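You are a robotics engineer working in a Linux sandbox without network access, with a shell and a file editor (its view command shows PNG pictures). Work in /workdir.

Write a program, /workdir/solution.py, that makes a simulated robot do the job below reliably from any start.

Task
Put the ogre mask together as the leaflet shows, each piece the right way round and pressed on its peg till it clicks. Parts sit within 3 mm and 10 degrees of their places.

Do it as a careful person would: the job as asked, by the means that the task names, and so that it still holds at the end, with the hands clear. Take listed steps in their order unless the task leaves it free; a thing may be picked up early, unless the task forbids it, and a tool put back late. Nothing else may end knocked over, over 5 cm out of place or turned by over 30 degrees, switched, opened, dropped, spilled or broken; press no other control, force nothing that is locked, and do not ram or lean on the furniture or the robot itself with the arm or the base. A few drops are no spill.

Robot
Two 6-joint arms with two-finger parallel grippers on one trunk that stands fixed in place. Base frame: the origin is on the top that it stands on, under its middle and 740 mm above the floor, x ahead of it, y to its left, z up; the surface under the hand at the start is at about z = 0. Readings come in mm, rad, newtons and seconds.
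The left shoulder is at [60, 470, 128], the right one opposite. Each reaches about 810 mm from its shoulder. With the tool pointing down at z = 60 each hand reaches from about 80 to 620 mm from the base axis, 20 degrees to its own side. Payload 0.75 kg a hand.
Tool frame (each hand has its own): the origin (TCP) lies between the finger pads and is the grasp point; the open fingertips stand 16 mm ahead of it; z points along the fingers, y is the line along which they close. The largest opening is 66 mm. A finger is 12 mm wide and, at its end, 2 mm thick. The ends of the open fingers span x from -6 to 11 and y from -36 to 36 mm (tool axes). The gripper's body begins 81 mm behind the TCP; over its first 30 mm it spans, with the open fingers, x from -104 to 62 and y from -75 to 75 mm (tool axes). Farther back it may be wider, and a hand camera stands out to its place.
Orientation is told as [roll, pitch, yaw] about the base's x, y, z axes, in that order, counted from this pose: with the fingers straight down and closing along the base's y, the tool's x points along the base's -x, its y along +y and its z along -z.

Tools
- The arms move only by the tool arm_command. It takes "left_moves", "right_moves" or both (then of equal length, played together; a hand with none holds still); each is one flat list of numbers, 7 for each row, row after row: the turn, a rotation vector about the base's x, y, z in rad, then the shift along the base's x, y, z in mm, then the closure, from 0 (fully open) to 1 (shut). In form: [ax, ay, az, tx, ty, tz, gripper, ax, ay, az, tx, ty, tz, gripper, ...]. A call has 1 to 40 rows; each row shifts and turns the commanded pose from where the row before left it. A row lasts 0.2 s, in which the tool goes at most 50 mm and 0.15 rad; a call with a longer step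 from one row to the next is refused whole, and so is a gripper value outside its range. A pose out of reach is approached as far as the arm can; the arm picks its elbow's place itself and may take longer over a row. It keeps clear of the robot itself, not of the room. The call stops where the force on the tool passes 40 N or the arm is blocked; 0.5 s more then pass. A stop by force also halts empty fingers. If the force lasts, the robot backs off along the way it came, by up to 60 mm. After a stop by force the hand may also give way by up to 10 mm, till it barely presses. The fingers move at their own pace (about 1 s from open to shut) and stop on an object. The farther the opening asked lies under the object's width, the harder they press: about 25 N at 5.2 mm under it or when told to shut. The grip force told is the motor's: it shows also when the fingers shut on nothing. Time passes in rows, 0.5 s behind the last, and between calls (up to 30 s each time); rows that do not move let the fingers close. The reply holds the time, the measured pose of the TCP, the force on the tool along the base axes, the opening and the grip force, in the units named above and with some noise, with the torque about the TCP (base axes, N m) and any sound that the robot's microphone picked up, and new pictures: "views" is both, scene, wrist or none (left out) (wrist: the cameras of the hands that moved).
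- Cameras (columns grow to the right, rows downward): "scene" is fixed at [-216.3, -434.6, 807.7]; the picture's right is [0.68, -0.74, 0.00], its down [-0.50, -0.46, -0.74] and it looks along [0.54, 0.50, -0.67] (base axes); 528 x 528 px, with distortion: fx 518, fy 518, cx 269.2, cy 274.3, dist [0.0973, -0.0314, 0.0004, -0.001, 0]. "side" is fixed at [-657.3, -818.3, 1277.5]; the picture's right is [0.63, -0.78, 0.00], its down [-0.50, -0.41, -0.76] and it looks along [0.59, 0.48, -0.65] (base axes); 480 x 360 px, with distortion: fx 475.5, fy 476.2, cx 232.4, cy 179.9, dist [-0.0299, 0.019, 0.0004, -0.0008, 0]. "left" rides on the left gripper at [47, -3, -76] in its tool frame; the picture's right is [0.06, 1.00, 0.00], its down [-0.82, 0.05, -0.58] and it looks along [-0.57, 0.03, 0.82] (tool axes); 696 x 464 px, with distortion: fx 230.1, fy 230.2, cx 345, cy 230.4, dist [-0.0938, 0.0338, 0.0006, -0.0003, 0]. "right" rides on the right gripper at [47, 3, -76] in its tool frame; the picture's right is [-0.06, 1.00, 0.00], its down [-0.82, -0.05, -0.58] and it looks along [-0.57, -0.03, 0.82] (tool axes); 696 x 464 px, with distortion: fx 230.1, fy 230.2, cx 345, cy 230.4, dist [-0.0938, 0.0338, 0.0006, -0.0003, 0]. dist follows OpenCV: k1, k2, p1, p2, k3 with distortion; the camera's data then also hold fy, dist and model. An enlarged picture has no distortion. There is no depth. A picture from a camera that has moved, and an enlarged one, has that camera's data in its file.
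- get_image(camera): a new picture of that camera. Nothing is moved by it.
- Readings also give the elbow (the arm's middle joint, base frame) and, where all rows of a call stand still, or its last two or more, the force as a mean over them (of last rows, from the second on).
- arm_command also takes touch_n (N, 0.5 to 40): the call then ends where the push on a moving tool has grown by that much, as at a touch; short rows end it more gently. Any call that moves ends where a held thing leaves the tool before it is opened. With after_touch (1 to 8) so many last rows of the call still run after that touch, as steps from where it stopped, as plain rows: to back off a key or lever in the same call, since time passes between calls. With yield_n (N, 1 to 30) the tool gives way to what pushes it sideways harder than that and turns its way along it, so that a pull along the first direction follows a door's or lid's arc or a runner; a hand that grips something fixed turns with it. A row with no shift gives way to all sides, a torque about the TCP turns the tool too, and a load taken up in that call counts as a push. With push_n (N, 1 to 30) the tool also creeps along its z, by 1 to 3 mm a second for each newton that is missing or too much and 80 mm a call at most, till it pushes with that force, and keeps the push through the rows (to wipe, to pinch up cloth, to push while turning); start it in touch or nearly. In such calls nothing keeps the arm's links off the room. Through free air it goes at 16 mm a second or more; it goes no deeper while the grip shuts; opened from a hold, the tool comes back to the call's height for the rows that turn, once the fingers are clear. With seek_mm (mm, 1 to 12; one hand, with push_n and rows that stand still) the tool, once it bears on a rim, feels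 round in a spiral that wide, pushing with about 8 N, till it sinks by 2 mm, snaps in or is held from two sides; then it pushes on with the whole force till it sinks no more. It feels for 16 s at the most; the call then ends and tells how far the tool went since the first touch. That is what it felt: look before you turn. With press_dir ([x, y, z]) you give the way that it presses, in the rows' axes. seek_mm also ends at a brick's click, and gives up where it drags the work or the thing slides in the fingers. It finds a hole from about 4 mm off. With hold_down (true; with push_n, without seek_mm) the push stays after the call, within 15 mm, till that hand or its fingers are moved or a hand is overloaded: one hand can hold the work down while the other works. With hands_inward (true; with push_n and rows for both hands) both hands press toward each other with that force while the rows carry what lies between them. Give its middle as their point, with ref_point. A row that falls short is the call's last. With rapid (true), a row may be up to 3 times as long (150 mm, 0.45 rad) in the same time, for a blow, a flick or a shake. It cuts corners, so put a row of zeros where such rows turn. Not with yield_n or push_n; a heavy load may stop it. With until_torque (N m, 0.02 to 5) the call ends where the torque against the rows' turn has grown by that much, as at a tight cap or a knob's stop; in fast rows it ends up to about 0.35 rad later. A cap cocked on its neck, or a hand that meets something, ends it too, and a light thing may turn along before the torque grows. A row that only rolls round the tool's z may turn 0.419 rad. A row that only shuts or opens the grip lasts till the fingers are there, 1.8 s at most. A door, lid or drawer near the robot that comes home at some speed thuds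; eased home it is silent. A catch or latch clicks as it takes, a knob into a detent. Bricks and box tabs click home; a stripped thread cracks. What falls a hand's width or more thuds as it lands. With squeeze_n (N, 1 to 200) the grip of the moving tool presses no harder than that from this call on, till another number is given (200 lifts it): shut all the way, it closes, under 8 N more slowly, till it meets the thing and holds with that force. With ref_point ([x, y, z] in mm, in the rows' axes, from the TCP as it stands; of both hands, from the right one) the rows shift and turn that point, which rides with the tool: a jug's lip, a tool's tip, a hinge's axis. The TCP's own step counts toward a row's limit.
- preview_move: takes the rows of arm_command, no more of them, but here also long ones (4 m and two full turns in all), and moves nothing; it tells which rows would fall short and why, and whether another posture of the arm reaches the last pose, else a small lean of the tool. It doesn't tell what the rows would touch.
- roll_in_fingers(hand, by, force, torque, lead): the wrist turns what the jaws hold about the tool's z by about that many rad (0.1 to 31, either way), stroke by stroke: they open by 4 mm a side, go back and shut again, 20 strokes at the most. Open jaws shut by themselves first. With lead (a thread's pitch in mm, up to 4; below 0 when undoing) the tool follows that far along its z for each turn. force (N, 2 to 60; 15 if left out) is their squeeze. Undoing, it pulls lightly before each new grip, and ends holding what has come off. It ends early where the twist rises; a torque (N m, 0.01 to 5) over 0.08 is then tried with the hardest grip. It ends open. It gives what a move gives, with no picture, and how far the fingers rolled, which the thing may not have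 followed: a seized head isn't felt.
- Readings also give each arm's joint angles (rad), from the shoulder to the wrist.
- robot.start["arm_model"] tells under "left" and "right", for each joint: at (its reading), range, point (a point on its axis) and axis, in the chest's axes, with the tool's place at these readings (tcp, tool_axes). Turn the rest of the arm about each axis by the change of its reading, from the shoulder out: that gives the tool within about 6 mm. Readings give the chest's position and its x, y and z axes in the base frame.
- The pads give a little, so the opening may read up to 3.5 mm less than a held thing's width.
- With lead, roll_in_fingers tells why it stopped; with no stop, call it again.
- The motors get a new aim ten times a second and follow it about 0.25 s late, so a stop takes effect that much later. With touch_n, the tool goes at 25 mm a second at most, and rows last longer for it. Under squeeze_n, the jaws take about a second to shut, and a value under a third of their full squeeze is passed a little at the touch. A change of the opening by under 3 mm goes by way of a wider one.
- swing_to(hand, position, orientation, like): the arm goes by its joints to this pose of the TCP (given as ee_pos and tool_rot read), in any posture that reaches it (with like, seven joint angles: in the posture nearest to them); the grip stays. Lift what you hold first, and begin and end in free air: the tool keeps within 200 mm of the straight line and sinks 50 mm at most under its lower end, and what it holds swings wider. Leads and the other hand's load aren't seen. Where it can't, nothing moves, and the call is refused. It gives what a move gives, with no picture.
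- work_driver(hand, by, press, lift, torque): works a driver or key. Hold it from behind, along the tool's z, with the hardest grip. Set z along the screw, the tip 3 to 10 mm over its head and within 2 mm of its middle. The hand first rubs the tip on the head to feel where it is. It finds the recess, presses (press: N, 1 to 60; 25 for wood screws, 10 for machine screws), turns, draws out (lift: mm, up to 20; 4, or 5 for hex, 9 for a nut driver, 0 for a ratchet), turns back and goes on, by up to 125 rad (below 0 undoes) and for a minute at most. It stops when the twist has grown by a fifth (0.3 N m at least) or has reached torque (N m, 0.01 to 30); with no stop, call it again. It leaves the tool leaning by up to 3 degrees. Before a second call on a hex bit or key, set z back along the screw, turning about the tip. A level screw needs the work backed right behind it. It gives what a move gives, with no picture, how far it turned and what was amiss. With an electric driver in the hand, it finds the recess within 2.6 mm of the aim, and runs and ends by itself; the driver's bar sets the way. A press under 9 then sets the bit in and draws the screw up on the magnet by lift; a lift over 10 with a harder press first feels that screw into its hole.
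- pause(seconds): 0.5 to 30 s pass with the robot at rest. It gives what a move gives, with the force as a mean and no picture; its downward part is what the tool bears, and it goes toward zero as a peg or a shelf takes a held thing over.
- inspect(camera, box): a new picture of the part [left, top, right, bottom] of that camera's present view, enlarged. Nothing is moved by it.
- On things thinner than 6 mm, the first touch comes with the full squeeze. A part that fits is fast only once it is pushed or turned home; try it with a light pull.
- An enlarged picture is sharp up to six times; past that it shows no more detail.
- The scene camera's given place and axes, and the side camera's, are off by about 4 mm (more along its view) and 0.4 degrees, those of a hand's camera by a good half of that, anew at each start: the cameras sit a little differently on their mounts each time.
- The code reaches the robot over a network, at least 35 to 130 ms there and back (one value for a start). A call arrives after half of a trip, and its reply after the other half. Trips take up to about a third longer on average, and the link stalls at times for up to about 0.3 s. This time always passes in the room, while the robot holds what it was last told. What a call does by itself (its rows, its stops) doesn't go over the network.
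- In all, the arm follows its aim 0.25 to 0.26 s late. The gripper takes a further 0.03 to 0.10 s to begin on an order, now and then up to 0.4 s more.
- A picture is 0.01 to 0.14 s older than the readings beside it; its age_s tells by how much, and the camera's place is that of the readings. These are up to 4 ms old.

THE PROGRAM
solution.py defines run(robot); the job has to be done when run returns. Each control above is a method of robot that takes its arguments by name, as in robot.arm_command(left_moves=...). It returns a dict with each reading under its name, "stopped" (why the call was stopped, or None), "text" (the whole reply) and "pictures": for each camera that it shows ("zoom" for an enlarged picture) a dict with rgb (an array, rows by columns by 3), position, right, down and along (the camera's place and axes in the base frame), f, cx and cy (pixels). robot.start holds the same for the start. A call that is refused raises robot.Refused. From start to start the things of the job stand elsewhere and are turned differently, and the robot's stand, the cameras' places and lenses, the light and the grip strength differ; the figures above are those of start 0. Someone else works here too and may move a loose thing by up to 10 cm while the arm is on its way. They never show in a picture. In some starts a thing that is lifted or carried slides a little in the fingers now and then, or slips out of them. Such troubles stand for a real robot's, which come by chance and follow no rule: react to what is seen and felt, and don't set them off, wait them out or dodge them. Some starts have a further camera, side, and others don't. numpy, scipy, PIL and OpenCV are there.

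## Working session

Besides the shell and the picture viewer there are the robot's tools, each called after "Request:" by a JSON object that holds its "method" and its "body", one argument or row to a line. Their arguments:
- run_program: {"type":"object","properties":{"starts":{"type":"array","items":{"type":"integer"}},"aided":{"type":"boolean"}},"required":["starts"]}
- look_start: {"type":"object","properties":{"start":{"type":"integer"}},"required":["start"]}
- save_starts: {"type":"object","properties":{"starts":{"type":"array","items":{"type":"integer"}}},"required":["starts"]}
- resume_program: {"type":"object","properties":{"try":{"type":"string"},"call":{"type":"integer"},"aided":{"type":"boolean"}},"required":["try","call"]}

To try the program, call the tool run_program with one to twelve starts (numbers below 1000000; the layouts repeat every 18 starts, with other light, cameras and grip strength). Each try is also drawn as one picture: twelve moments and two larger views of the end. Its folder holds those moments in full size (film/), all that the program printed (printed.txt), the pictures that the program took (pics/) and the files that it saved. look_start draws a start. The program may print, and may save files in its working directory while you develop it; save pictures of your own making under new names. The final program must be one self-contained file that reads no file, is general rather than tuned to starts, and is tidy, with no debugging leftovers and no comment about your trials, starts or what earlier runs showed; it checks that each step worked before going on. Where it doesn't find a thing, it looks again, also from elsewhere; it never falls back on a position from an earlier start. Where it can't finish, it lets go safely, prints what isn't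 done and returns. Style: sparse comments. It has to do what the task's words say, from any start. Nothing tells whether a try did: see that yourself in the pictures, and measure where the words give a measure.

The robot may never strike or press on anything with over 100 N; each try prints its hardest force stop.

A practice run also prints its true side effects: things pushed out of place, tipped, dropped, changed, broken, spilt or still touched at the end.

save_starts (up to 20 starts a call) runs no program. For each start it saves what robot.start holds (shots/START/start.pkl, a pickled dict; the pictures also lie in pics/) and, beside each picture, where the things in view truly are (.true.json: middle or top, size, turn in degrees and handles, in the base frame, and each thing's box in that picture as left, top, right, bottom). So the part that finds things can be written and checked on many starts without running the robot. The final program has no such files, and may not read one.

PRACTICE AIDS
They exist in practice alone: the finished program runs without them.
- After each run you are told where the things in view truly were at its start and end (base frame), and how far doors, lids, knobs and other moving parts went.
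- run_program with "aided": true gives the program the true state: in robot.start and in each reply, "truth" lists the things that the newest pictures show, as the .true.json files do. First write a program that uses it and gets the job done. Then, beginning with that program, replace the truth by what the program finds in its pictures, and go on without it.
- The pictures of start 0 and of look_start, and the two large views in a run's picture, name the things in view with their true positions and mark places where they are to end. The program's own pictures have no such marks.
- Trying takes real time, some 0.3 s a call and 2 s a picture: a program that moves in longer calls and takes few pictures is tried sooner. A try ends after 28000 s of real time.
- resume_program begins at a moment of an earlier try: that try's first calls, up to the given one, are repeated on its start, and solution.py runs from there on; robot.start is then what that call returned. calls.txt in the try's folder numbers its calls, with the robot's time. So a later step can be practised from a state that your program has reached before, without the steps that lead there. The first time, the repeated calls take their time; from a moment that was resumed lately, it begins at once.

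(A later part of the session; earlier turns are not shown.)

View /workdir/runs/002_start10/pics/000_right.png

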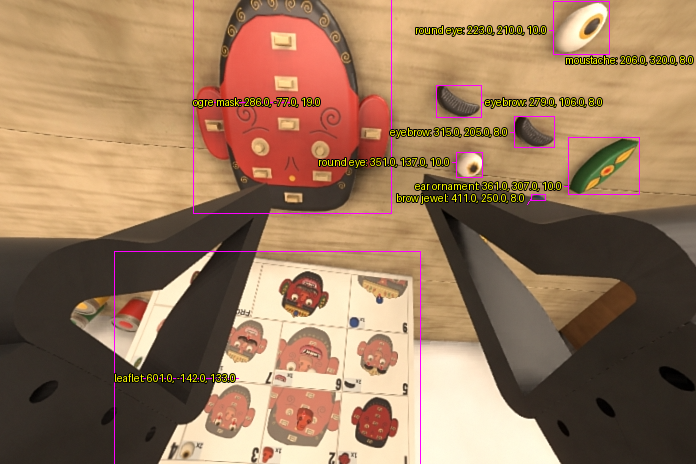

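```bash
cd /workdir; cat > solution.py <<'E'
import numpy as np, cv2, pickle
def run(robot):
    s=robot.start
    print([m for m in dir(robot) if not m.startswith('_')])
    def sv(n,r):
        for c,p in r['pictures'].items():
            cv2.imwrite(f'{n}_{c}.png',p['rgb'][...,::-1]); print(n,c,{a:(b if a!='rgb' else b.shape) for a,b in p.items()})
    print(s.get('truth'))
    sv('a',robot.inspect(camera='right',box=[180,0,400,220]))
    sv('b',robot.inspect(camera='right',box=[220,100,340,210]))
    sv('c',robot.inspect(camera='right',box=[230,20,340,130]))
    r=robot.arm_command(right_moves=[0,-0.1,0,0,-10,10,0]*9,views='wrist')
    print(r['text']); print(r.keys())
    sv('d',r)
    sv('e',robot.inspect(camera='right',box=[150,0,546,264]))
    for i,(x,y) in enumerate([(200,0),(330,0),(200,100),(330,100)]):
        sv(f'f{i}',robot.inspect(camera='right',box=[x,y,x+165,y+110]))
E
```

```text
(no output)
```

Request:
{"method": "run_program", "body": {
  "starts": [10],
  "aided": true
}}

```text
start 10: the program ran to its end; ended at 3 s after 9 calls; force stops 0; side effects: none; picture: runs/003_start10/film.png
truly, at the start (base frame, mm): ogre mask middle [286.0, -77.0, 19.0], turned -98.0 degrees; carved nose middle [96.0, 55.0, 15.0], turned -114.0 degrees; round eye middle [351.0, 137.0, 10.0], turned -26.0 degrees; round eye middle [223.0, 210.0, 10.0], turned -172.0 degrees; gilt diadem middle [449.0, 177.0, 12.0], turned 18.0 degrees; eyebrow middle [279.0, 106.0, 8.0], turned -116.0 degrees; eyebrow middle [315.0, 205.0, 8.0], turned -121.0 degrees; fanged mouth middle [68.0, 150.0, 8.0], turned -50.0 degrees; moustache middle [206.0, 320.0, 8.0], turned 61.0 degrees; ear ornament middle [361.0, 307.0, 10.0], turned -114.0 degrees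; ear ornament middle [454.0, 351.0, 10.0], turned 137.0 degrees; brow jewel middle [411.0, 250.0, 8.0], turned -17.0 degrees; leaflet middle [601.0, -142.0, 133.0], turned -103.0 degrees
truly, at the end (base frame, mm): ogre mask middle [286.0, -77.0, 19.0], turned -98.0 degrees; carved nose middle [96.0, 55.0, 15.0], turned -114.0 degrees; round eye middle [351.0, 137.0, 10.0], turned -26.0 degrees; round eye middle [223.0, 210.0, 10.0], turned -172.0 degrees; gilt diadem middle [449.0, 177.0, 12.0], turned 18.0 degrees; eyebrow middle [279.0, 106.0, 8.0], turned -116.0 degrees; eyebrow middle [315.0, 205.0, 8.0], turned -121.0 degrees; fanged mouth middle [68.0, 150.0, 8.0], turned -50.0 degrees; moustache middle [206.0, 320.0, 8.0], turned 61.0 degrees; ear ornament middle [361.0, 307.0, 10.0], turned -114.0 degrees; ear ornament middle [454.0, 351.0, 10.0], turned 137.0 degrees; brow jewel middle [411.0, 250.0, 8.0], turned -17.0 degrees; leaflet middle [601.0, -142.0, 133.0], turned -103.0 degrees
 0.038]
right_ft_force: [1.5, 10.9, 3.7]
right_wrist_torque: [-0.13, 0.16, -0.17]
right_grip_width: 66.1
right_gripper_force: 0.0
right_joint angles: [1.375, 0.061, 0.0, 1.485, -0.874, 1.447, 1.401]
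right_elbow: [75.8, -392.0, 423.0]
right joints allow a turn about the tool's z of: [1.571, -4.363]
chest position: [-0.1, -0.1, 128.0]
chest axes: [[1.0, 0.0, 0.0], [0.0, 1.0, 0.0], [0.0, 0.0, 1.0]]
dict_keys(['stopped', 'text', 'clock', 'left_ee_pos', 'left_tool_rot', 'left_ft_force', 'left_wrist_torque', 'left_grip_width', 'left_gripper_force', 'left_joint angles', 'left_elbow', 'right_ee_pos', 'right_tool_rot', 'right_ft_force', 'right_wrist_torque', 'right_grip_width', 'right_gripper_force', 'right_joint angles', 'right_elbow', "right joints allow a turn about the tool's z of", 'chest position', 'chest axes', 'truth', 'pictures'])
d right {'position': array([ 199.9, -100.3,  317. ]), 'right': array([0.0301, 0.9993, 0.0199]), 'down': array([ 0.0702, -0.022 ,  0.9973]), 'along': array([ 0.997 , -0.0287, -0.0709]), 'f': 230.1, 'cx': 345.0, 'cy': 230.4, 'fy': 230.2, 'dist': array([-0.0938,  0.0338,  0.0006, -0.0003,  0.    ]), 'model': 'radial', 'age_s': 0.024, 'rgb': (464, 696, 3)}
e zoom {'position': array([ 200. , -100.3,  316.6]), 'right': array([0.0304, 0.9993, 0.0193]), 'down': array([ 0.0683, -0.0213,  0.9974]), 'along': array([ 0.9972, -0.029 , -0.0689]), 'f': 375.5, 'cx': 342.1, 'cy': 401.7, 'age_s': 0.034, 'rgb': (460, 696, 3)}
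f0 zoom {'position': array([ 200. , -100.3,  316.6]), 'right': array([0.0304, 0.9993, 0.0193]), 'down': array([ 0.0679, -0.0212,  0.9974]), 'along': array([ 0.9972, -0.029 , -0.0685]), 'f': 860.2, 'cx': 597.2, 'cy': 921.5, 'age_s': 0.024, 'rgb': (460, 696, 3)}
f1 zoom {'position': array([ 200. , -100.3,  316.6]), 'right': array([0.0304, 0.9993, 0.0192]), 'down': array([ 0.0679, -0.0212,  0.9974]), 'along': array([ 0.9972, -0.0289, -0.0685]), 'f': 858.2, 'cx': 78.6, 'cy': 920.1, 'age_s': 0.047, 'rgb': (460, 696, 3)}
f2 zoom {'position': array([ 200. , -100.3,  316.6]), 'right': array([0.0305, 0.9993, 0.0194]), 'down': array([ 0.0678, -0.0214,  0.9974]), 'along': array([ 0.9972, -0.0291, -0.0685]), 'f': 900.9, 'cx': 607.5, 'cy': 539.5, 'age_s': 0.037, 'rgb': (460, 696, 3)}
f3 zoom {'position': array([ 200. , -100.3,  316.6]), 'right': array([0.0308, 0.9993, 0.0198]), 'down': array([ 0.0678, -0.0218,  0.9974]), 'along': array([ 0.9972, -0.0293, -0.0685]), 'f': 897.9, 'cx': 67.8, 'cy': 539.2, 'age_s': 0.027, 'rgb': (460, 696, 3)}
```

```bash
cd /workdir/runs/003_start10; ls . pics film; cat calls.txt; head -c 3500 printed.txt
```

```text
.:
a_zoom.png
b_zoom.png
c_zoom.png
calls.txt
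d_right.png
e_zoom.png
f0_zoom.png
f1_zoom.png
f2_zoom.png
f3_zoom.png
film
film.png
pics
printed.txt
solution.py

film:
00_0s.png
01_0s.png
02_0s.png
03_0s.png
04_0s.png
05_0s.png
06_3s.png
07_3s.png
08_3s.png
09_3s.png
10_3s.png
11_3s.png

pics:
000_left.json
000_left.png
000_right.json
000_right.png
000_scene.json
000_scene.png
000_side.json
000_side.png
001_zoom.json
001_zoom.png
002_zoom.json
002_zoom.png
003_zoom.json
003_zoom.png
004_right.json
004_right.png
005_zoom.json
005_zoom.png
006_zoom.json
006_zoom.png
007_zoom.json
007_zoom.png
008_zoom.json
008_zoom.png
009_zoom.json
009_zoom.png
1 0.1 s inspect
2 0.2 s inspect
3 0.3 s inspect
4 2.7 s arm_command
5 2.8 s inspect
6 2.9 s inspect
7 3.0 s inspect
8 3.1 s inspect
9 3.2 s inspect
['Refused', 'start']
[{'name': 'ogre mask', 'centre': [286.0, -77.0, 19.0], 'size': [222.0, 222.0, 38.0], 'yaw': -98.0, 'tilt': 0, 'foot_top_z': [0.0, 38.0]}, {'name': 'carved nose', 'centre': [96.0, 55.0, 15.0], 'size': [43.0, 52.0, 30.0], 'yaw': -114.0, 'tilt': 0, 'foot_top_z': [0.0, 30.0]}, {'name': 'round eye', 'centre': [351.0, 137.0, 10.0], 'size': [30.0, 30.0, 19.0], 'yaw': -26.0, 'tilt': 0, 'foot_top_z': [0.0, 19.0]}, {'name': 'round eye', 'centre': [223.0, 210.0, 10.0], 'size': [30.0, 30.0, 19.0], 'yaw': -172.0, 'tilt': 0, 'foot_top_z': [0.0, 19.0]}, {'name': 'gilt diadem', 'centre': [449.0, 177.0, 12.0], 'size': [114.0, 45.0, 23.0], 'yaw': 18.0, 'tilt': 0, 'foot_top_z': [0.0, 23.0]}, {'name': 'eyebrow', 'centre': [279.0, 106.0, 8.0], 'size': [51.0, 19.0, 15.0], 'yaw': -116.0, 'tilt': 0, 'foot_top_z': [0.0, 15.0]}, {'name': 'eyebrow', 'centre': [315.0, 205.0, 8.0], 'size': [51.0, 19.0, 15.0], 'yaw': -121.0, 'tilt': 0, 'foot_top_z': [0.0, 15.0]}, {'name': 'fanged mouth', 'centre': [68.0, 150.0, 8.0], 'size': [74.0, 29.0, 15.0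], 'yaw': -50.0, 'tilt': 0, 'foot_top_z': [0.0, 15.0]}, {'name': 'moustache', 'centre': [206.0, 320.0, 8.0], 'size': [108.0, 25.0, 15.0], 'yaw': 61.0, 'tilt': 0, 'foot_top_z': [0.0, 15.0]}, {'name': 'ear ornament', 'centre': [361.0, 307.0, 10.0], 'size': [26.0, 72.0, 20.0], 'yaw': -114.0, 'tilt': 0, 'foot_top_z': [0.0, 20.0]}, {'name': 'ear ornament', 'centre': [454.0, 351.0, 10.0], 'size': [26.0, 72.0, 20.0], 'yaw': 137.0, 'tilt': 0, 'foot_top_z': [0.0, 20.0]}, {'name': 'brow jewel', 'centre': [411.0, 250.0, 8.0], 'size': [20.0, 20.0, 16.0], 'yaw': -17.0, 'tilt': 0, 'foot_top_z': [0.0, 16.0]}, {'name': 'leaflet', 'centre': [601.0, -142.0, 133.0], 'size': [420.0, 193.0, 265.0], 'yaw': -103.0, 'tilt': 0, 'foot_top_z': [0.0, 265.0]}]
a zoom {'position': array([242.6, -12. , 292.4]), 'right': array([ 0.0565,  0.9983, -0.0159]), 'down': array([ 0.8207, -0.0374,  0.5701]), 'along': array([ 0.5685, -0.0453, -0.8214]), 'f': 448.0, 'cx': 461.6, 'cy': 480.0, 'age_s': 0.047, 'rgb': (460, 696, 3)}
b zoom {'position': array([242.6, -12. , 292.4]), 'right': array([ 0.0565,  0.9983, -0.0159]), 'down': array([ 0.8207, -0.0374,  0.5701]), 'along': array([ 0.5685, -0.0453, -0.8214]), 'f': 906.2, 'cx': 616.2, 'cy': 539.9, 'age_s': 0.047, 'rgb': (460, 696, 3)}
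c zoom {'position': array([242.5, -12.1, 292.6]), 'right': array([ 0.0565,  0.9983, -0.0167]), 'down': array([ 0.8211, -0.0369,  0.5697]), 'along': array([ 0.568 , -0.0458, -0.8217]), 'f': 860.9, 'cx': 587.3, 'cy': 842.0, 'age_s': 0.037, 'rgb': (460, 696, 3)}
clock: 2.7
left_ee_pos: [299.2, 292.9, 347.3]
left_tool_rot: [0.009, 0.009, -0.002]
left_ft_force: [1.3, -0.7, 0.2]
left_wrist_torque: [-0.06, -0.09, 0.03]
left_grip_width: 66.0
left_gripper_force: 0.0
left_joint angles: [0.639, -0.122, 0.0, 1.302, -0.002, 1.974, 0.635]
left_elbow: [75.6, 456.3, 433.8]
right_ee_pos: [288.0, -101.7, 304.8]
right_tool_rot: [-0.042, -0.885, 0.038]
right_ft_force: [1.5, 10.9, 3.7]
right_wrist_torque: [-0.13, 0.16, -0.17]
right_grip_width: 66.1
right_gripper_force: 0.0
right_joint angles: [1.375, 0.061, 0.0, 1.485, -0.874, 1.447, 1.401]
right_elbow: [75.8, -392.0, 423.0]
right joints allow a turn about the tool's z of: [1.571, -4.363]
chest position: [-0.1, -0.1, 128.0]
chest axes: [[1.0, 0.0, 0.0], [0.0, 1.0, 0.0], [0.0, 0.0, 1.0]]
dict_keys(['stopped', 'text', 'clock', 'left_ee_pos', 'left_tool_rot', 'left_ft_force', 'left_wrist_torque', 'left_grip_width', 'left_gripper_force', 'left_j
```

View /workdir/runs/003_start10/a_zoom.png

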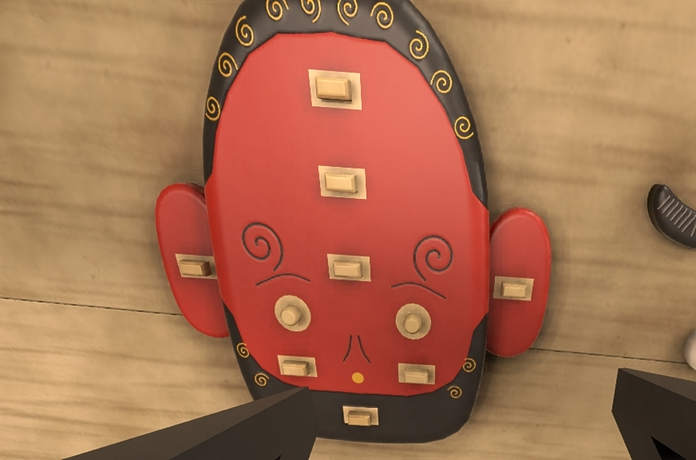

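View /workdir/runs/003_start10/d_right.png

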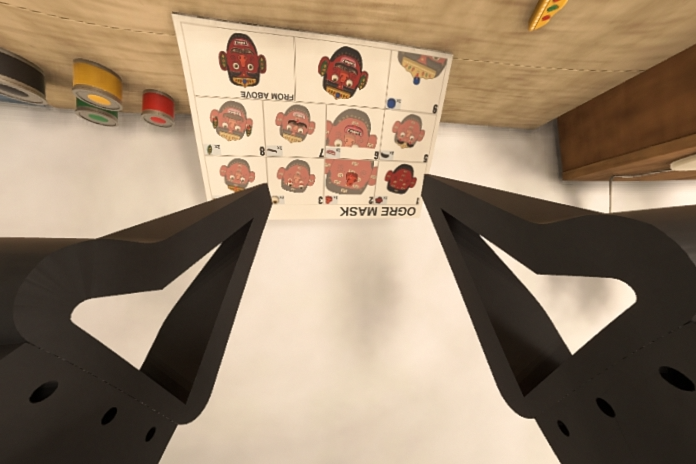

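View /workdir/runs/003_start10/film.png

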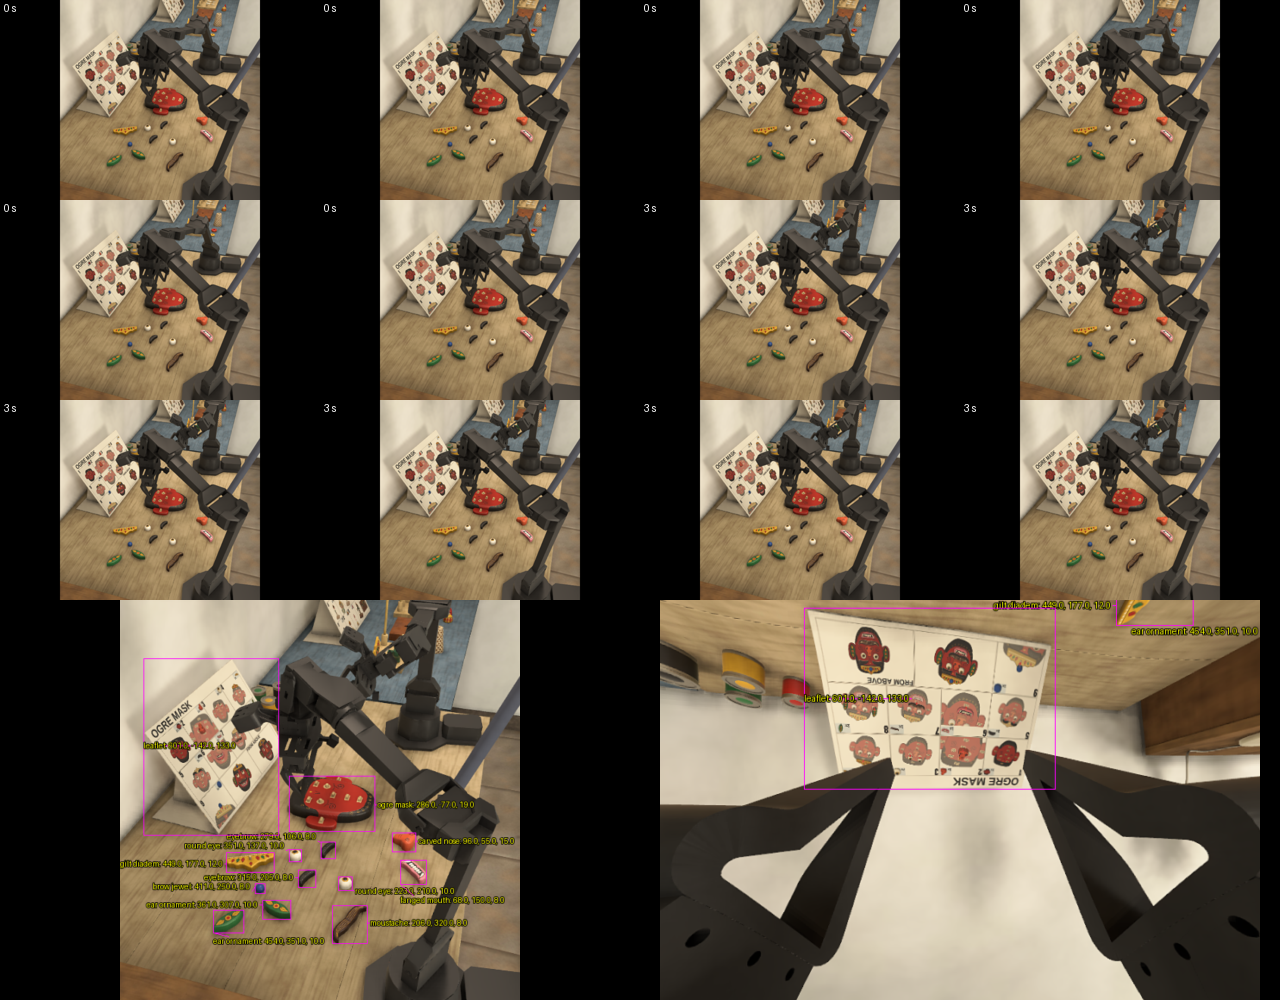

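```bash
cd /workdir; cat > solution.py <<'E'
import numpy as np, cv2, pickle
def run(robot):
    def sv(n,r):
        for c,p in r['pictures'].items():
            cv2.imwrite(f'{n}.png',cv2.rotate(p['rgb'][...,::-1],cv2.ROTATE_180))
    r=robot.arm_command(right_moves=[0,-0.08,0,0,-10,10,0]*9)
    r=robot.arm_command(right_moves=[0,0,0,10,0,0,0]*4+[0]*14,views='wrist')
    sv('d',r)
    p=r['pictures']['right']
    def pj(P):
        d=np.array(P)-p['position']; return p['cx']+p['f']*d@p['right']/(d@p['along']), p['cy']+p['f']*d@p['down']/(d@p['along'])
    for i,(x,y) in enumerate([(x,y) for y in (40,110,180) for x in (180,270,360)]):
        sv(f'f{i}',robot.inspect(camera='right',box=[x,y,x+120,y+80]))
    r=robot.arm_command(right_moves=[0,-0.08,0,0,0,0,0]*4+[0]*14,views='wrist')
    sv('e',r)
    for i,(x,y) in enumerate([(x,y) for y in (90,150) for x in (180,270,360)]):
        sv(f'g{i}',robot.inspect(camera='right',box=[x,y-20,x+120,y+60]))
E
```

```text
(no output)
```

Request:
{"method": "run_program", "body": {
  "starts": [10]
}}

```text
start 10: the program ran to its end; ended at 7 s after 18 calls; force stops 0; side effects: none; picture: runs/004_start10/film.png
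truly, at the start (base frame, mm): ogre mask middle [286.0, -77.0, 19.0], turned -98.0 degrees; carved nose middle [96.0, 55.0, 15.0], turned -114.0 degrees; round eye middle [351.0, 137.0, 10.0], turned -26.0 degrees; round eye middle [223.0, 210.0, 10.0], turned -172.0 degrees; gilt diadem middle [449.0, 177.0, 12.0], turned 18.0 degrees; eyebrow middle [279.0, 106.0, 8.0], turned -116.0 degrees; eyebrow middle [315.0, 205.0, 8.0], turned -121.0 degrees; fanged mouth middle [68.0, 150.0, 8.0], turned -50.0 degrees; moustache middle [206.0, 320.0, 8.0], turned 61.0 degrees; ear ornament middle [361.0, 307.0, 10.0], turned -114.0 degrees; ear ornament middle [454.0, 351.0, 10.0], turned 137.0 degrees; brow jewel middle [411.0, 250.0, 8.0], turned -17.0 degrees; leaflet middle [601.0, -142.0, 133.0], turned -103.0 degrees
truly, at the end (base frame, mm): ogre mask middle [286.0, -77.0, 19.0], turned -98.0 degrees; carved nose middle [96.0, 55.0, 15.0], turned -114.0 degrees; round eye middle [351.0, 137.0, 10.0], turned -26.0 degrees; round eye middle [223.0, 210.0, 10.0], turned -172.0 degrees; gilt diadem middle [449.0, 177.0, 12.0], turned 18.0 degrees; eyebrow middle [279.0, 106.0, 8.0], turned -116.0 degrees; eyebrow middle [315.0, 205.0, 8.0], turned -121.0 degrees; fanged mouth middle [68.0, 150.0, 8.0], turned -50.0 degrees; moustache middle [206.0, 320.0, 8.0], turned 61.0 degrees; ear ornament middle [361.0, 307.0, 10.0], turned -114.0 degrees; ear ornament middle [454.0, 351.0, 10.0], turned 137.0 degrees; brow jewel middle [411.0, 250.0, 8.0], turned -17.0 degrees; leaflet middle [601.0, -142.0, 133.0], turned -103.0 degrees
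```

```bash
cd /workdir/runs/004_start10; python3 -c "
import cv2,numpy as np
I=[cv2.imread(f'f{i}.png') for i in range(9)][::-1]
cv2.imwrite('/workdir/v/a.png',np.vstack([np.hstack(I[r*3:r*3+3]) for r in range(3)]))
I=[cv2.imread(f'g{i}.png') for i in range(6)][::-1]
cv2.imwrite('/workdir/v/b.png',np.vstack([np.hstack(I[r*3:r*3+3]) for r in range(2)]))
"
```

```text
(no output)
```

View /workdir/v/a.png

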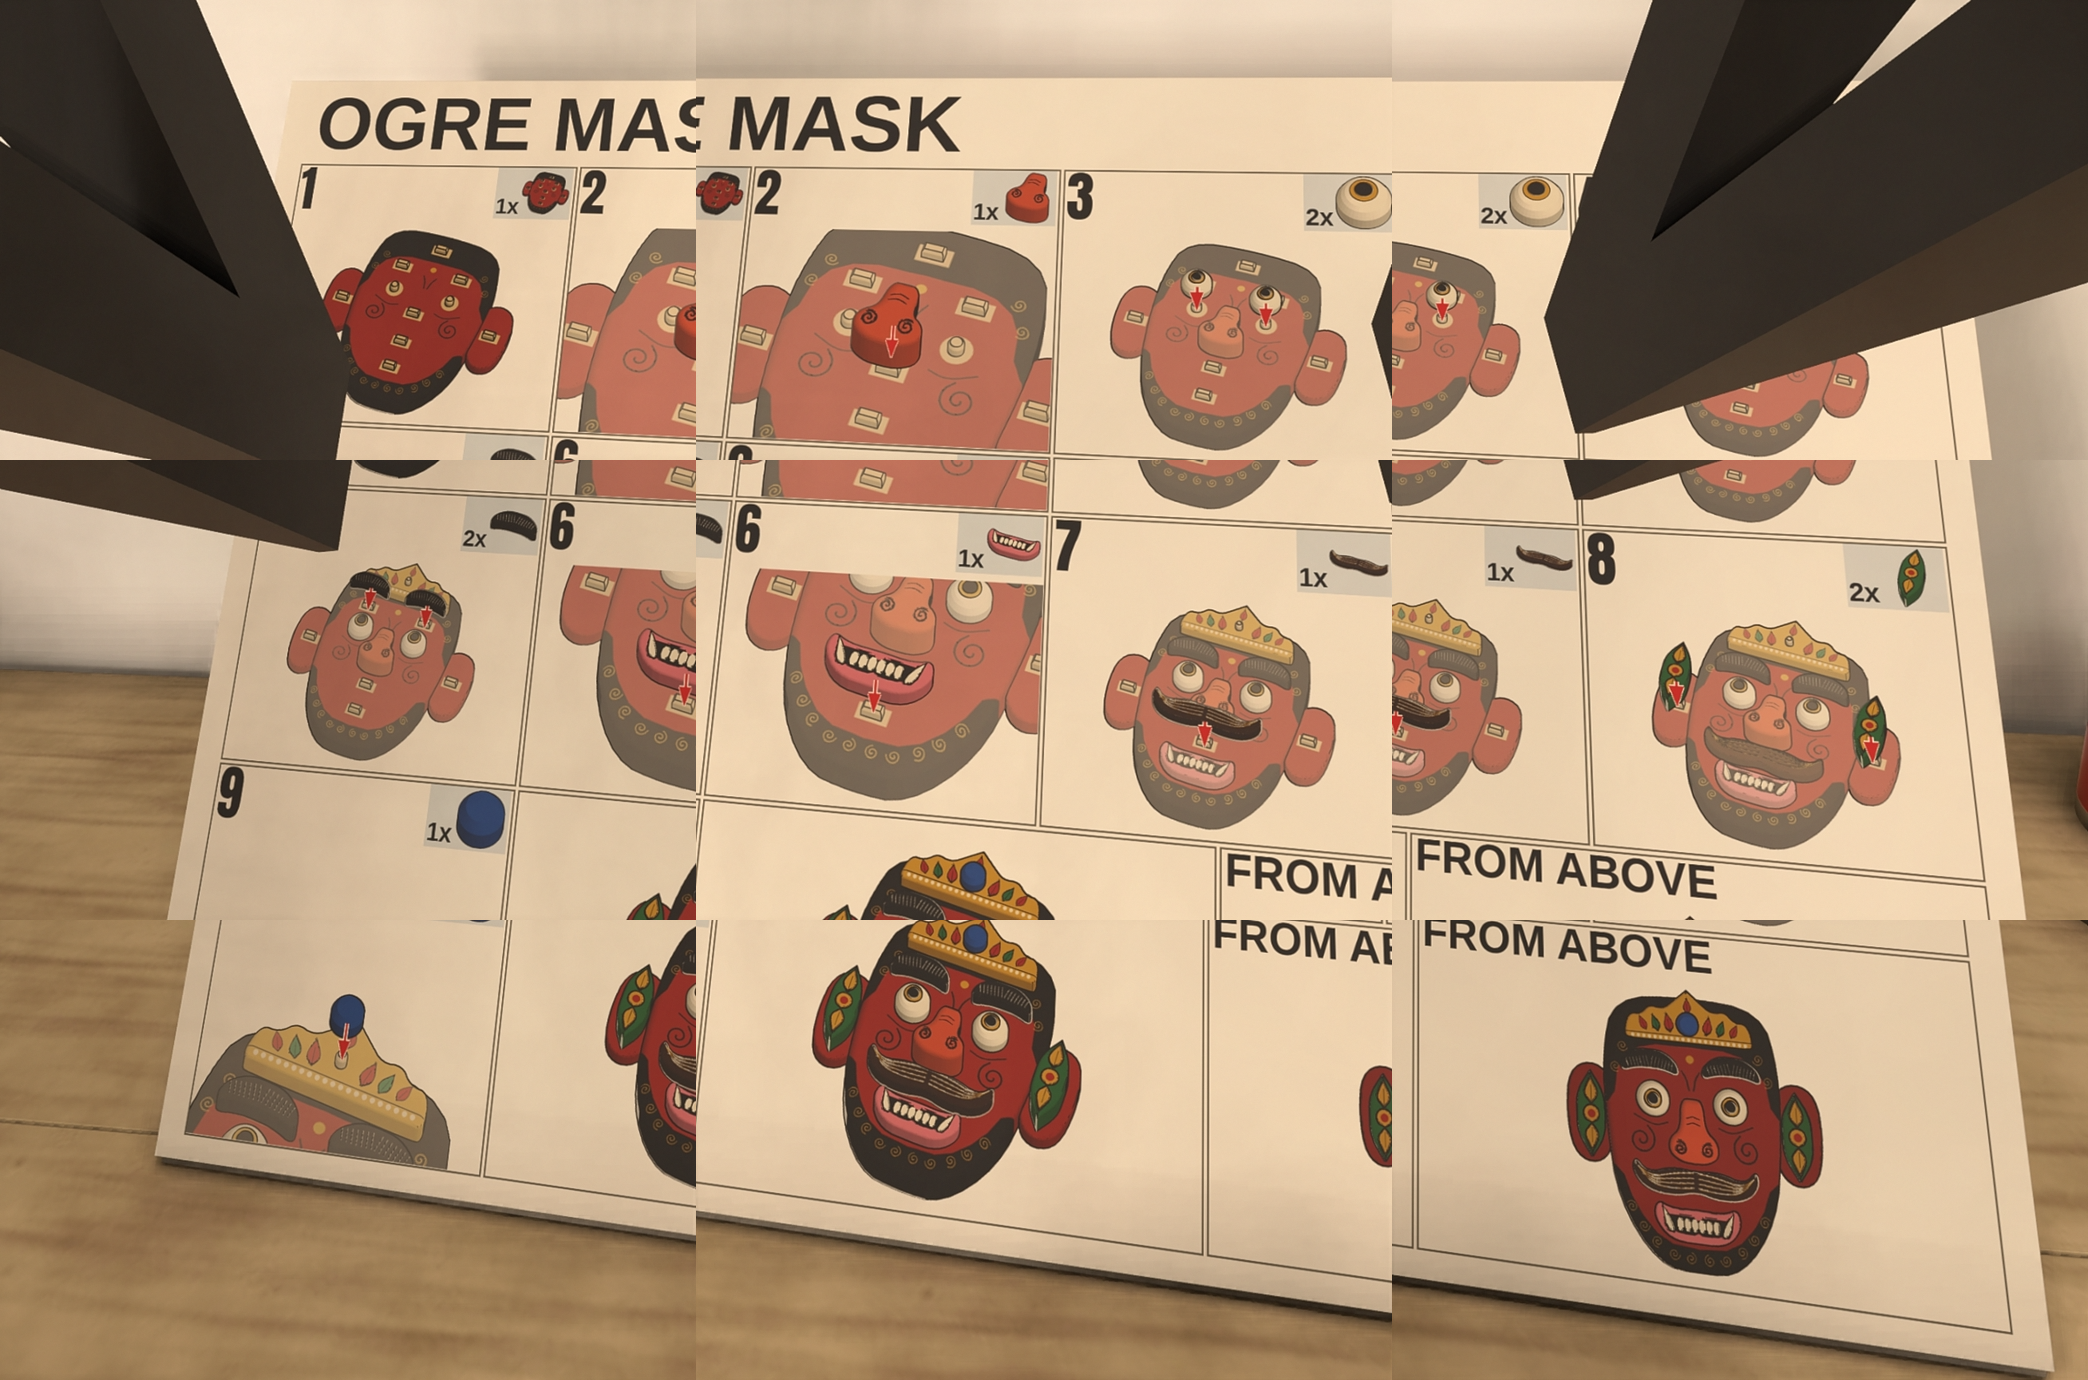

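View /workdir/v/b.png

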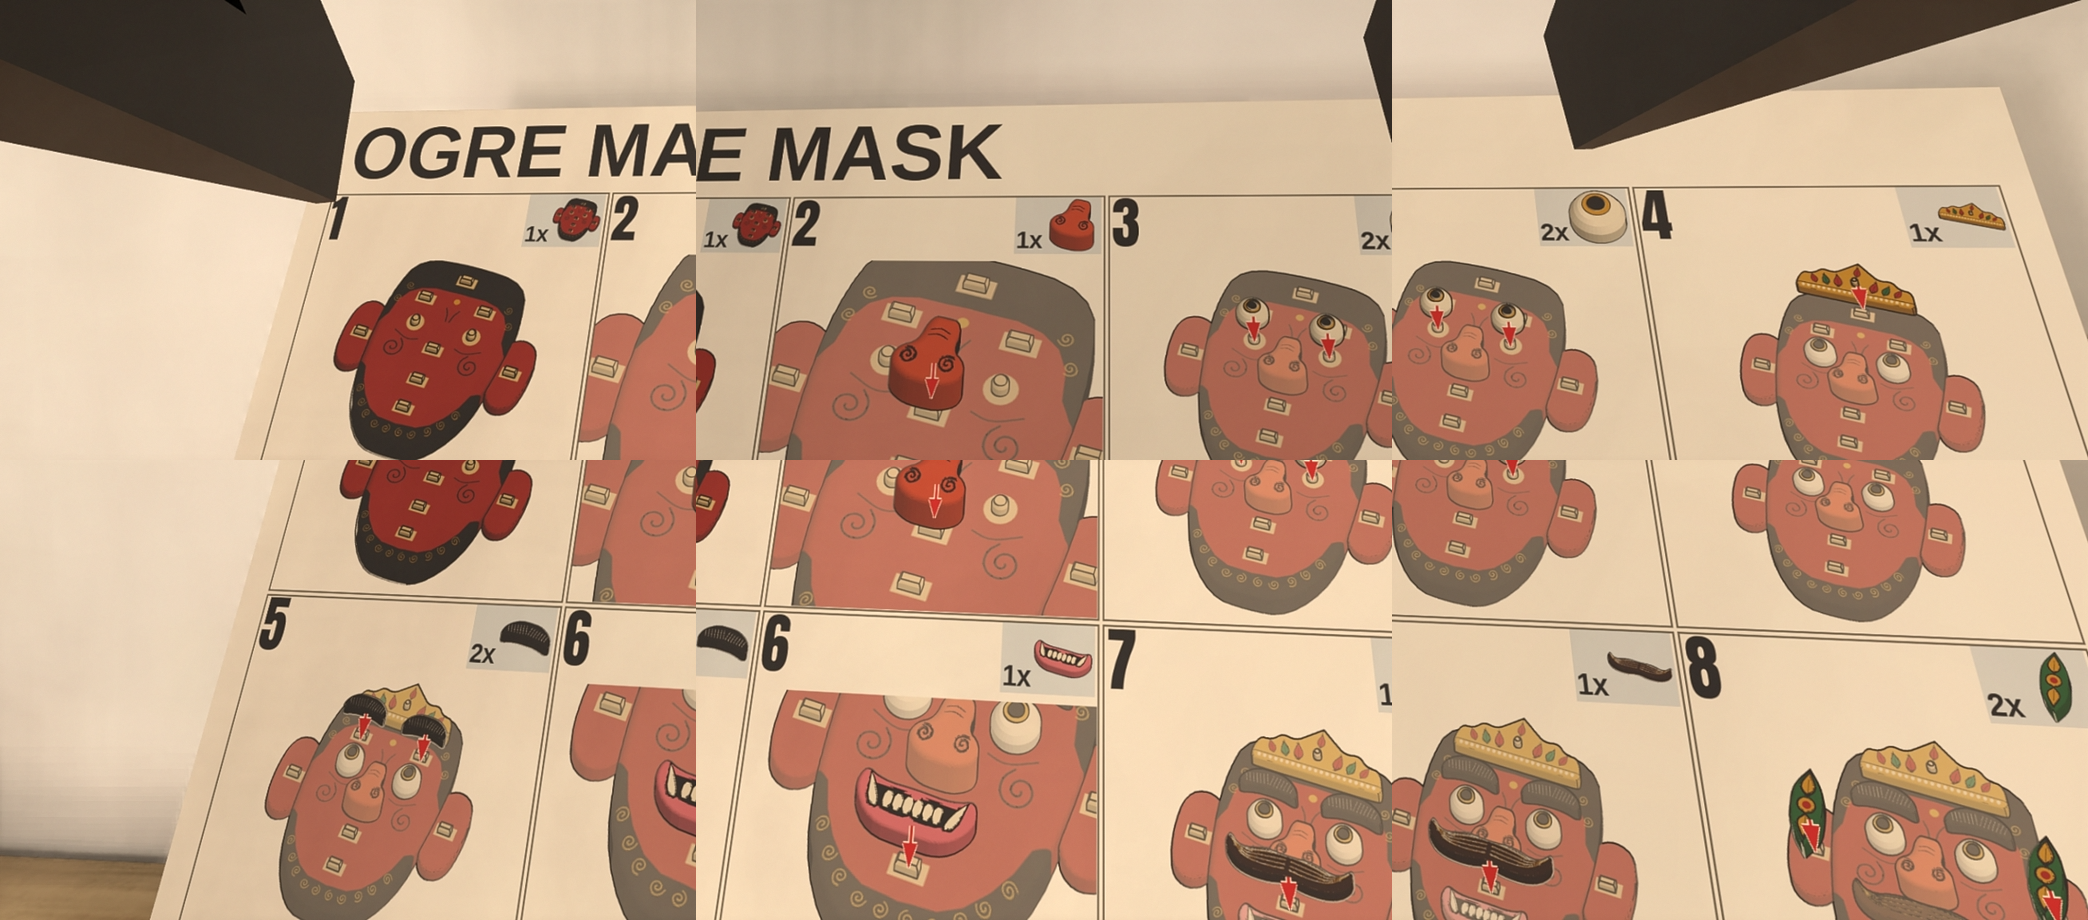

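```bash
cd /workdir; cat > common.py <<'E'
import numpy as np, cv2, pickle
from scipy.spatial.transform import Rotation as Rot
R0=np.diag([-1.,1.,-1.])
def rotof(rpy): return Rot.from_euler('xyz',rpy).as_matrix()@R0
class Rig:
    def __init__(s,robot):
        s.r=robot; s.last=robot.start; s.log=[]
        s.cmd={h:[np.array(s.last[h+'_ee_pos']),rotof(s.last[h+'_tool_rot'])] for h in('left','right')}
        s.g={'left':0,'right':0}
    def keep(s,tag,r):
        d={k:v for k,v in r.items() if k!='pictures'}
        d['pictures']={c:{**{a:b for a,b in p.items() if a!='rgb'},'jpg':cv2.imencode('.jpg',p['rgb'],[1,96])[1]} for c,p in r.get('pictures',{}).items()}
        d['tag']=tag; d['cmd']={h:[a.copy() for a in v] for h,v in s.cmd.items()}
        s.log.append(d); return r
    def go(s,h,p,R,tag='',step=35,hold=2,**kw):
        p=np.array(p,float); dp=p-s.cmd[h][0]; dr=Rot.from_matrix(R@s.cmd[h][1].T).as_rotvec()
        n=int(max(1,np.ceil(np.linalg.norm(dp)/step),np.ceil(np.linalg.norm(dr)/0.13)))
        rows=[*(dr/n),*(dp/n),s.g[h]]*n+[0,0,0,0,0,0,s.g[h]]*hold
        r=s.r.arm_command(**{h+'_moves':[float(x) for x in rows]},**kw); s.cmd[h]=[p,R]; s.last=r
        if r['stopped']: print(tag,'STOP',r['stopped'])
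        return s.keep(tag,r)
    def zoom(s,h,box,tag=''):
        return s.keep(tag,s.r.inspect(camera=h,box=[int(b) for b in box]))
    def save(s): pickle.dump(s.log,open('log.pkl','wb'))
def ori(yaw,pitch=0,roll=0):
    return (Rot.from_euler('z',yaw,degrees=True)*Rot.from_euler('xy',[roll,pitch],degrees=True)).as_matrix()@R0
def proj(p,P):
    d=np.array(P,float)-p['position']; z=d@p['along']; x,y=d@p['right']/z,d@p['down']/z
    k=p.get('dist',[0,0]); r2=x*x+y*y; g=1+k[0]*r2+k[1]*r2*r2
    return np.array([p['cx']+p['f']*x*g,p['cy']+p['f']*y*g])
E
cat > e1.py <<'E'
def run(robot):
    g=Rig(robot); g.keep('start',robot.start)
    M=np.array([286.,-77,30])
    def look(h,T,d,yaw,pitch,tag,w=150):
        R=ori(yaw,pitch)
        al=R@np.array([-0.62,0,0.78*1.0]); al=R@np.array([-0.28,0,0.96])
        cam=T-al*d; p=cam-R@np.array([47,0,-76])
        r=g.go(h,p,R,tag,views='wrist')
        print(tag,np.round(p),np.round(np.array(r[h+'_ee_pos'])-p,1),np.round(Rot.from_matrix(rotof(r[h+'_tool_rot'])@R.T).as_rotvec(degrees=True),1),r[h+'_ft_force'])
        c=proj(r['pictures'][h],T); w=w*230/d
        cx=np.clip(c[0],1.5*w,696-1.5*w); cy=np.clip(c[1],w,464-w)
        g.zoom(h,[cx-1.5*w,cy-w,cx+1.5*w,cy+w],tag+'z')
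    for i,(dx,dy,d,yaw,pitch) in enumerate([(0,0,300,0,10),(0,0,280,40,10),(0,0,280,80,10),(0,0,280,120,0),(0,0,280,80,-20),(0,0,280,30,-20),(0,0,280,-20,-20),(0,0,280,-60,0),(0,0,280,-90,-20),
        (50,0,200,-60,0),(50,0,200,0,10),(50,50,200,30,-10),(-50,0,200,60,0),(-50,0,200,0,10),(0,-70,200,0,10),(0,70,200,70,0),(0,-70,200,70,-25),(0,0,220,40,-35)]):
        look('right',M+[dx,dy,0],d,yaw,pitch,f'm{i}',w=125 if d>250 else 70)
    g.go('right',[286,-77,120],ori(0),'s')
    for i,d in enumerate([(0,0,0),(1,0,0),(1,0,0),(1,0,0),(1,0,0),(1,0,0),(1,0,0),(-1,0,0),(-1,0,0),(-1,0,0),(-1,0,0),(-1,0,0),(-1,0,0),(-1,0,0),(-1,0,0)]+[(0,1,0)]*6+[(0,-1,0)]*8+[(0,0,1)]*6+[(0,0,-1)]*8):
        r=g.go('right',g.cmd['right'][0]+d,ori(0),'st',hold=0)
        print(g.cmd['right'][0],r['right_ee_pos'],r['right_tool_rot'],r['right_ft_force'],r['clock'])
    g.go('right',[250,-300,220],ori(0),'s')
    g.save()
E
cat common.py e1.py > solution.py
```

```text
(no output)
```

Request:
{"method": "run_program", "body": {
  "starts": [10],
  "aided": true
}}

```text
start 10: the program ran to its end; ended at 79 s after 81 calls; force stops 0; side effects: none; picture: runs/005_start10/film.png
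truly, at the start (base frame, mm): ogre mask middle [286.0, -77.0, 19.0], turned -98.0 degrees; carved nose middle [96.0, 55.0, 15.0], turned -114.0 degrees; round eye middle [351.0, 137.0, 10.0], turned -26.0 degrees; round eye middle [223.0, 210.0, 10.0], turned -172.0 degrees; gilt diadem middle [449.0, 177.0, 12.0], turned 18.0 degrees; eyebrow middle [279.0, 106.0, 8.0], turned -116.0 degrees; eyebrow middle [315.0, 205.0, 8.0], turned -121.0 degrees; fanged mouth middle [68.0, 150.0, 8.0], turned -50.0 degrees; moustache middle [206.0, 320.0, 8.0], turned 61.0 degrees; ear ornament middle [361.0, 307.0, 10.0], turned -114.0 degrees; ear ornament middle [454.0, 351.0, 10.0], turned 137.0 degrees; brow jewel middle [411.0, 250.0, 8.0], turned -17.0 degrees; leaflet middle [601.0, -142.0, 133.0], turned -103.0 degrees
truly, at the end (base frame, mm): ogre mask middle [286.0, -77.0, 19.0], turned -98.0 degrees; carved nose middle [96.0, 55.0, 15.0], turned -114.0 degrees; round eye middle [351.0, 137.0, 10.0], turned -26.0 degrees; round eye middle [223.0, 210.0, 10.0], turned -172.0 degrees; gilt diadem middle [449.0, 177.0, 12.0], turned 18.0 degrees; eyebrow middle [279.0, 106.0, 8.0], turned -116.0 degrees; eyebrow middle [315.0, 205.0, 8.0], turned -121.0 degrees; fanged mouth middle [68.0, 150.0, 8.0], turned -50.0 degrees; moustache middle [206.0, 320.0, 8.0], turned 61.0 degrees; ear ornament middle [361.0, 307.0, 10.0], turned -114.0 degrees; ear ornament middle [454.0, 351.0, 10.0], turned 137.0 degrees; brow jewel middle [411.0, 250.0, 8.0], turned -17.0 degrees; enamel tin middle [553.0, -534.0, 26.0], turned -99.0 degrees; leaflet middle [601.0, -142.0, 133.0], turned -103.0 degrees
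52.8
[285. -77. 120.] [278.6, -113.0, 133.6] [0.072, 0.161, 0.262] [5.7, 6.3, 3.0] 53.6
[284. -77. 120.] [277.4, -114.0, 131.4] [0.068, 0.164, 0.26] [6.4, 7.9, 2.6] 54.4
[284. -76. 120.] [276.2, -113.5, 131.6] [0.068, 0.164, 0.26] [-0.1, -1.3, -2.8] 55.1
[284. -75. 120.] [275.8, -112.7, 131.6] [0.068, 0.164, 0.258] [0.0, -1.6, -2.8] 55.9
[284. -74. 120.] [275.6, -112.6, 131.8] [0.068, 0.164, 0.258] [-3.5, -3.5, -3.4] 56.7
[284. -73. 120.] [276.3, -111.0, 133.8] [0.072, 0.159, 0.26] [-5.6, -6.2, -3.2] 57.5
[284. -72. 120.] [276.1, -111.0, 134.7] [0.073, 0.161, 0.26] [-4.7, -6.5, -2.0] 58.3
[284. -71. 120.] [276.3, -109.9, 135.3] [0.075, 0.159, 0.26] [-5.1, -8.7, -3.7] 59.1
[284. -72. 120.] [276.3, -109.7, 135.3] [0.075, 0.159, 0.26] [-5.6, -8.2, -1.3] 59.9
[284. -73. 120.] [276.3, -109.7, 135.4] [0.075, 0.159, 0.26] [-1.3, -2.0, 0.1] 60.6
[284. -74. 120.] [276.3, -109.7, 135.3] [0.075, 0.159, 0.26] [2.0, 2.8, 1.8] 61.4
[284. -75. 120.] [275.9, -110.1, 134.6] [0.073, 0.161, 0.26] [4.2, 4.9, 3.3] 62.2
[284. -76. 120.] [276.4, -111.0, 134.2] [0.072, 0.162, 0.26] [4.0, 6.5, 1.6] 62.9
[284. -77. 120.] [276.5, -112.6, 132.6] [0.07, 0.166, 0.26] [4.7, 7.3, 2.6] 63.7
[284. -78. 120.] [275.8, -113.4, 131.8] [0.068, 0.169, 0.26] [6.3, 8.2, 3.2] 64.5
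[284. -79. 120.] [275.7, -113.9, 131.4] [0.068, 0.169, 0.26] [6.4, 8.3, 2.1] 65.2
[284. -79. 121.] [275.8, -114.1, 130.9] [0.066, 0.169, 0.26] [6.0, 10.1, 1.0] 66.0
[284. -79. 122.] [275.9, -114.3, 131.0] [0.066, 0.169, 0.26] [5.7, 8.5, 0.9] 66.8
[284. -79. 123.] [275.9, -114.4, 131.0] [0.066, 0.169, 0.26] [2.7, 3.9, -2.9] 67.6
[284. -79. 124.] [275.5, -114.7, 131.6] [0.065, 0.173, 0.26] [2.6, 3.0, -3.4] 68.3
[284. -79. 125.] [275.0, -115.4, 131.8] [0.063, 0.174, 0.26] [0.6, 1.7, -4.5] 69.1
[284. -79. 126.] [274.6, -115.9, 132.1] [0.061, 0.178, 0.26] [0.3, -0.9, -5.0] 69.9
[284. -79. 125.] [274.9, -116.2, 132.5] [0.061, 0.178, 0.26] [1.5, 2.0, -4.0] 70.7
[284. -79. 124.] [274.9, -116.2, 132.7] [0.061, 0.178, 0.26] [2.7, 3.1, -3.0] 71.4
[284. -79. 123.] [275.4, -115.7, 132.8] [0.065, 0.175, 0.26] [4.3, 6.4, 0.7] 72.2
[284. -79. 122.] [275.6, -115.4, 132.8] [0.065, 0.173, 0.258] [4.5, 6.0, 0.9] 73.0
[284. -79. 121.] [276.1, -114.9, 132.8] [0.068, 0.169, 0.258] [5.6, 8.0, 1.7] 73.7
[284. -79. 120.] [276.2, -114.7, 132.5] [0.07, 0.168, 0.258] [5.6, 7.8, 2.0] 74.5
[284. -79. 119.] [276.0, -114.8, 131.8] [0.068, 0.167, 0.258] [5.2, 6.6, 1.2] 75.3
[284. -79. 118.] [276.3, -114.4, 131.5] [0.07, 0.166, 0.258] [4.8, 6.8, 1.7] 76.0
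```

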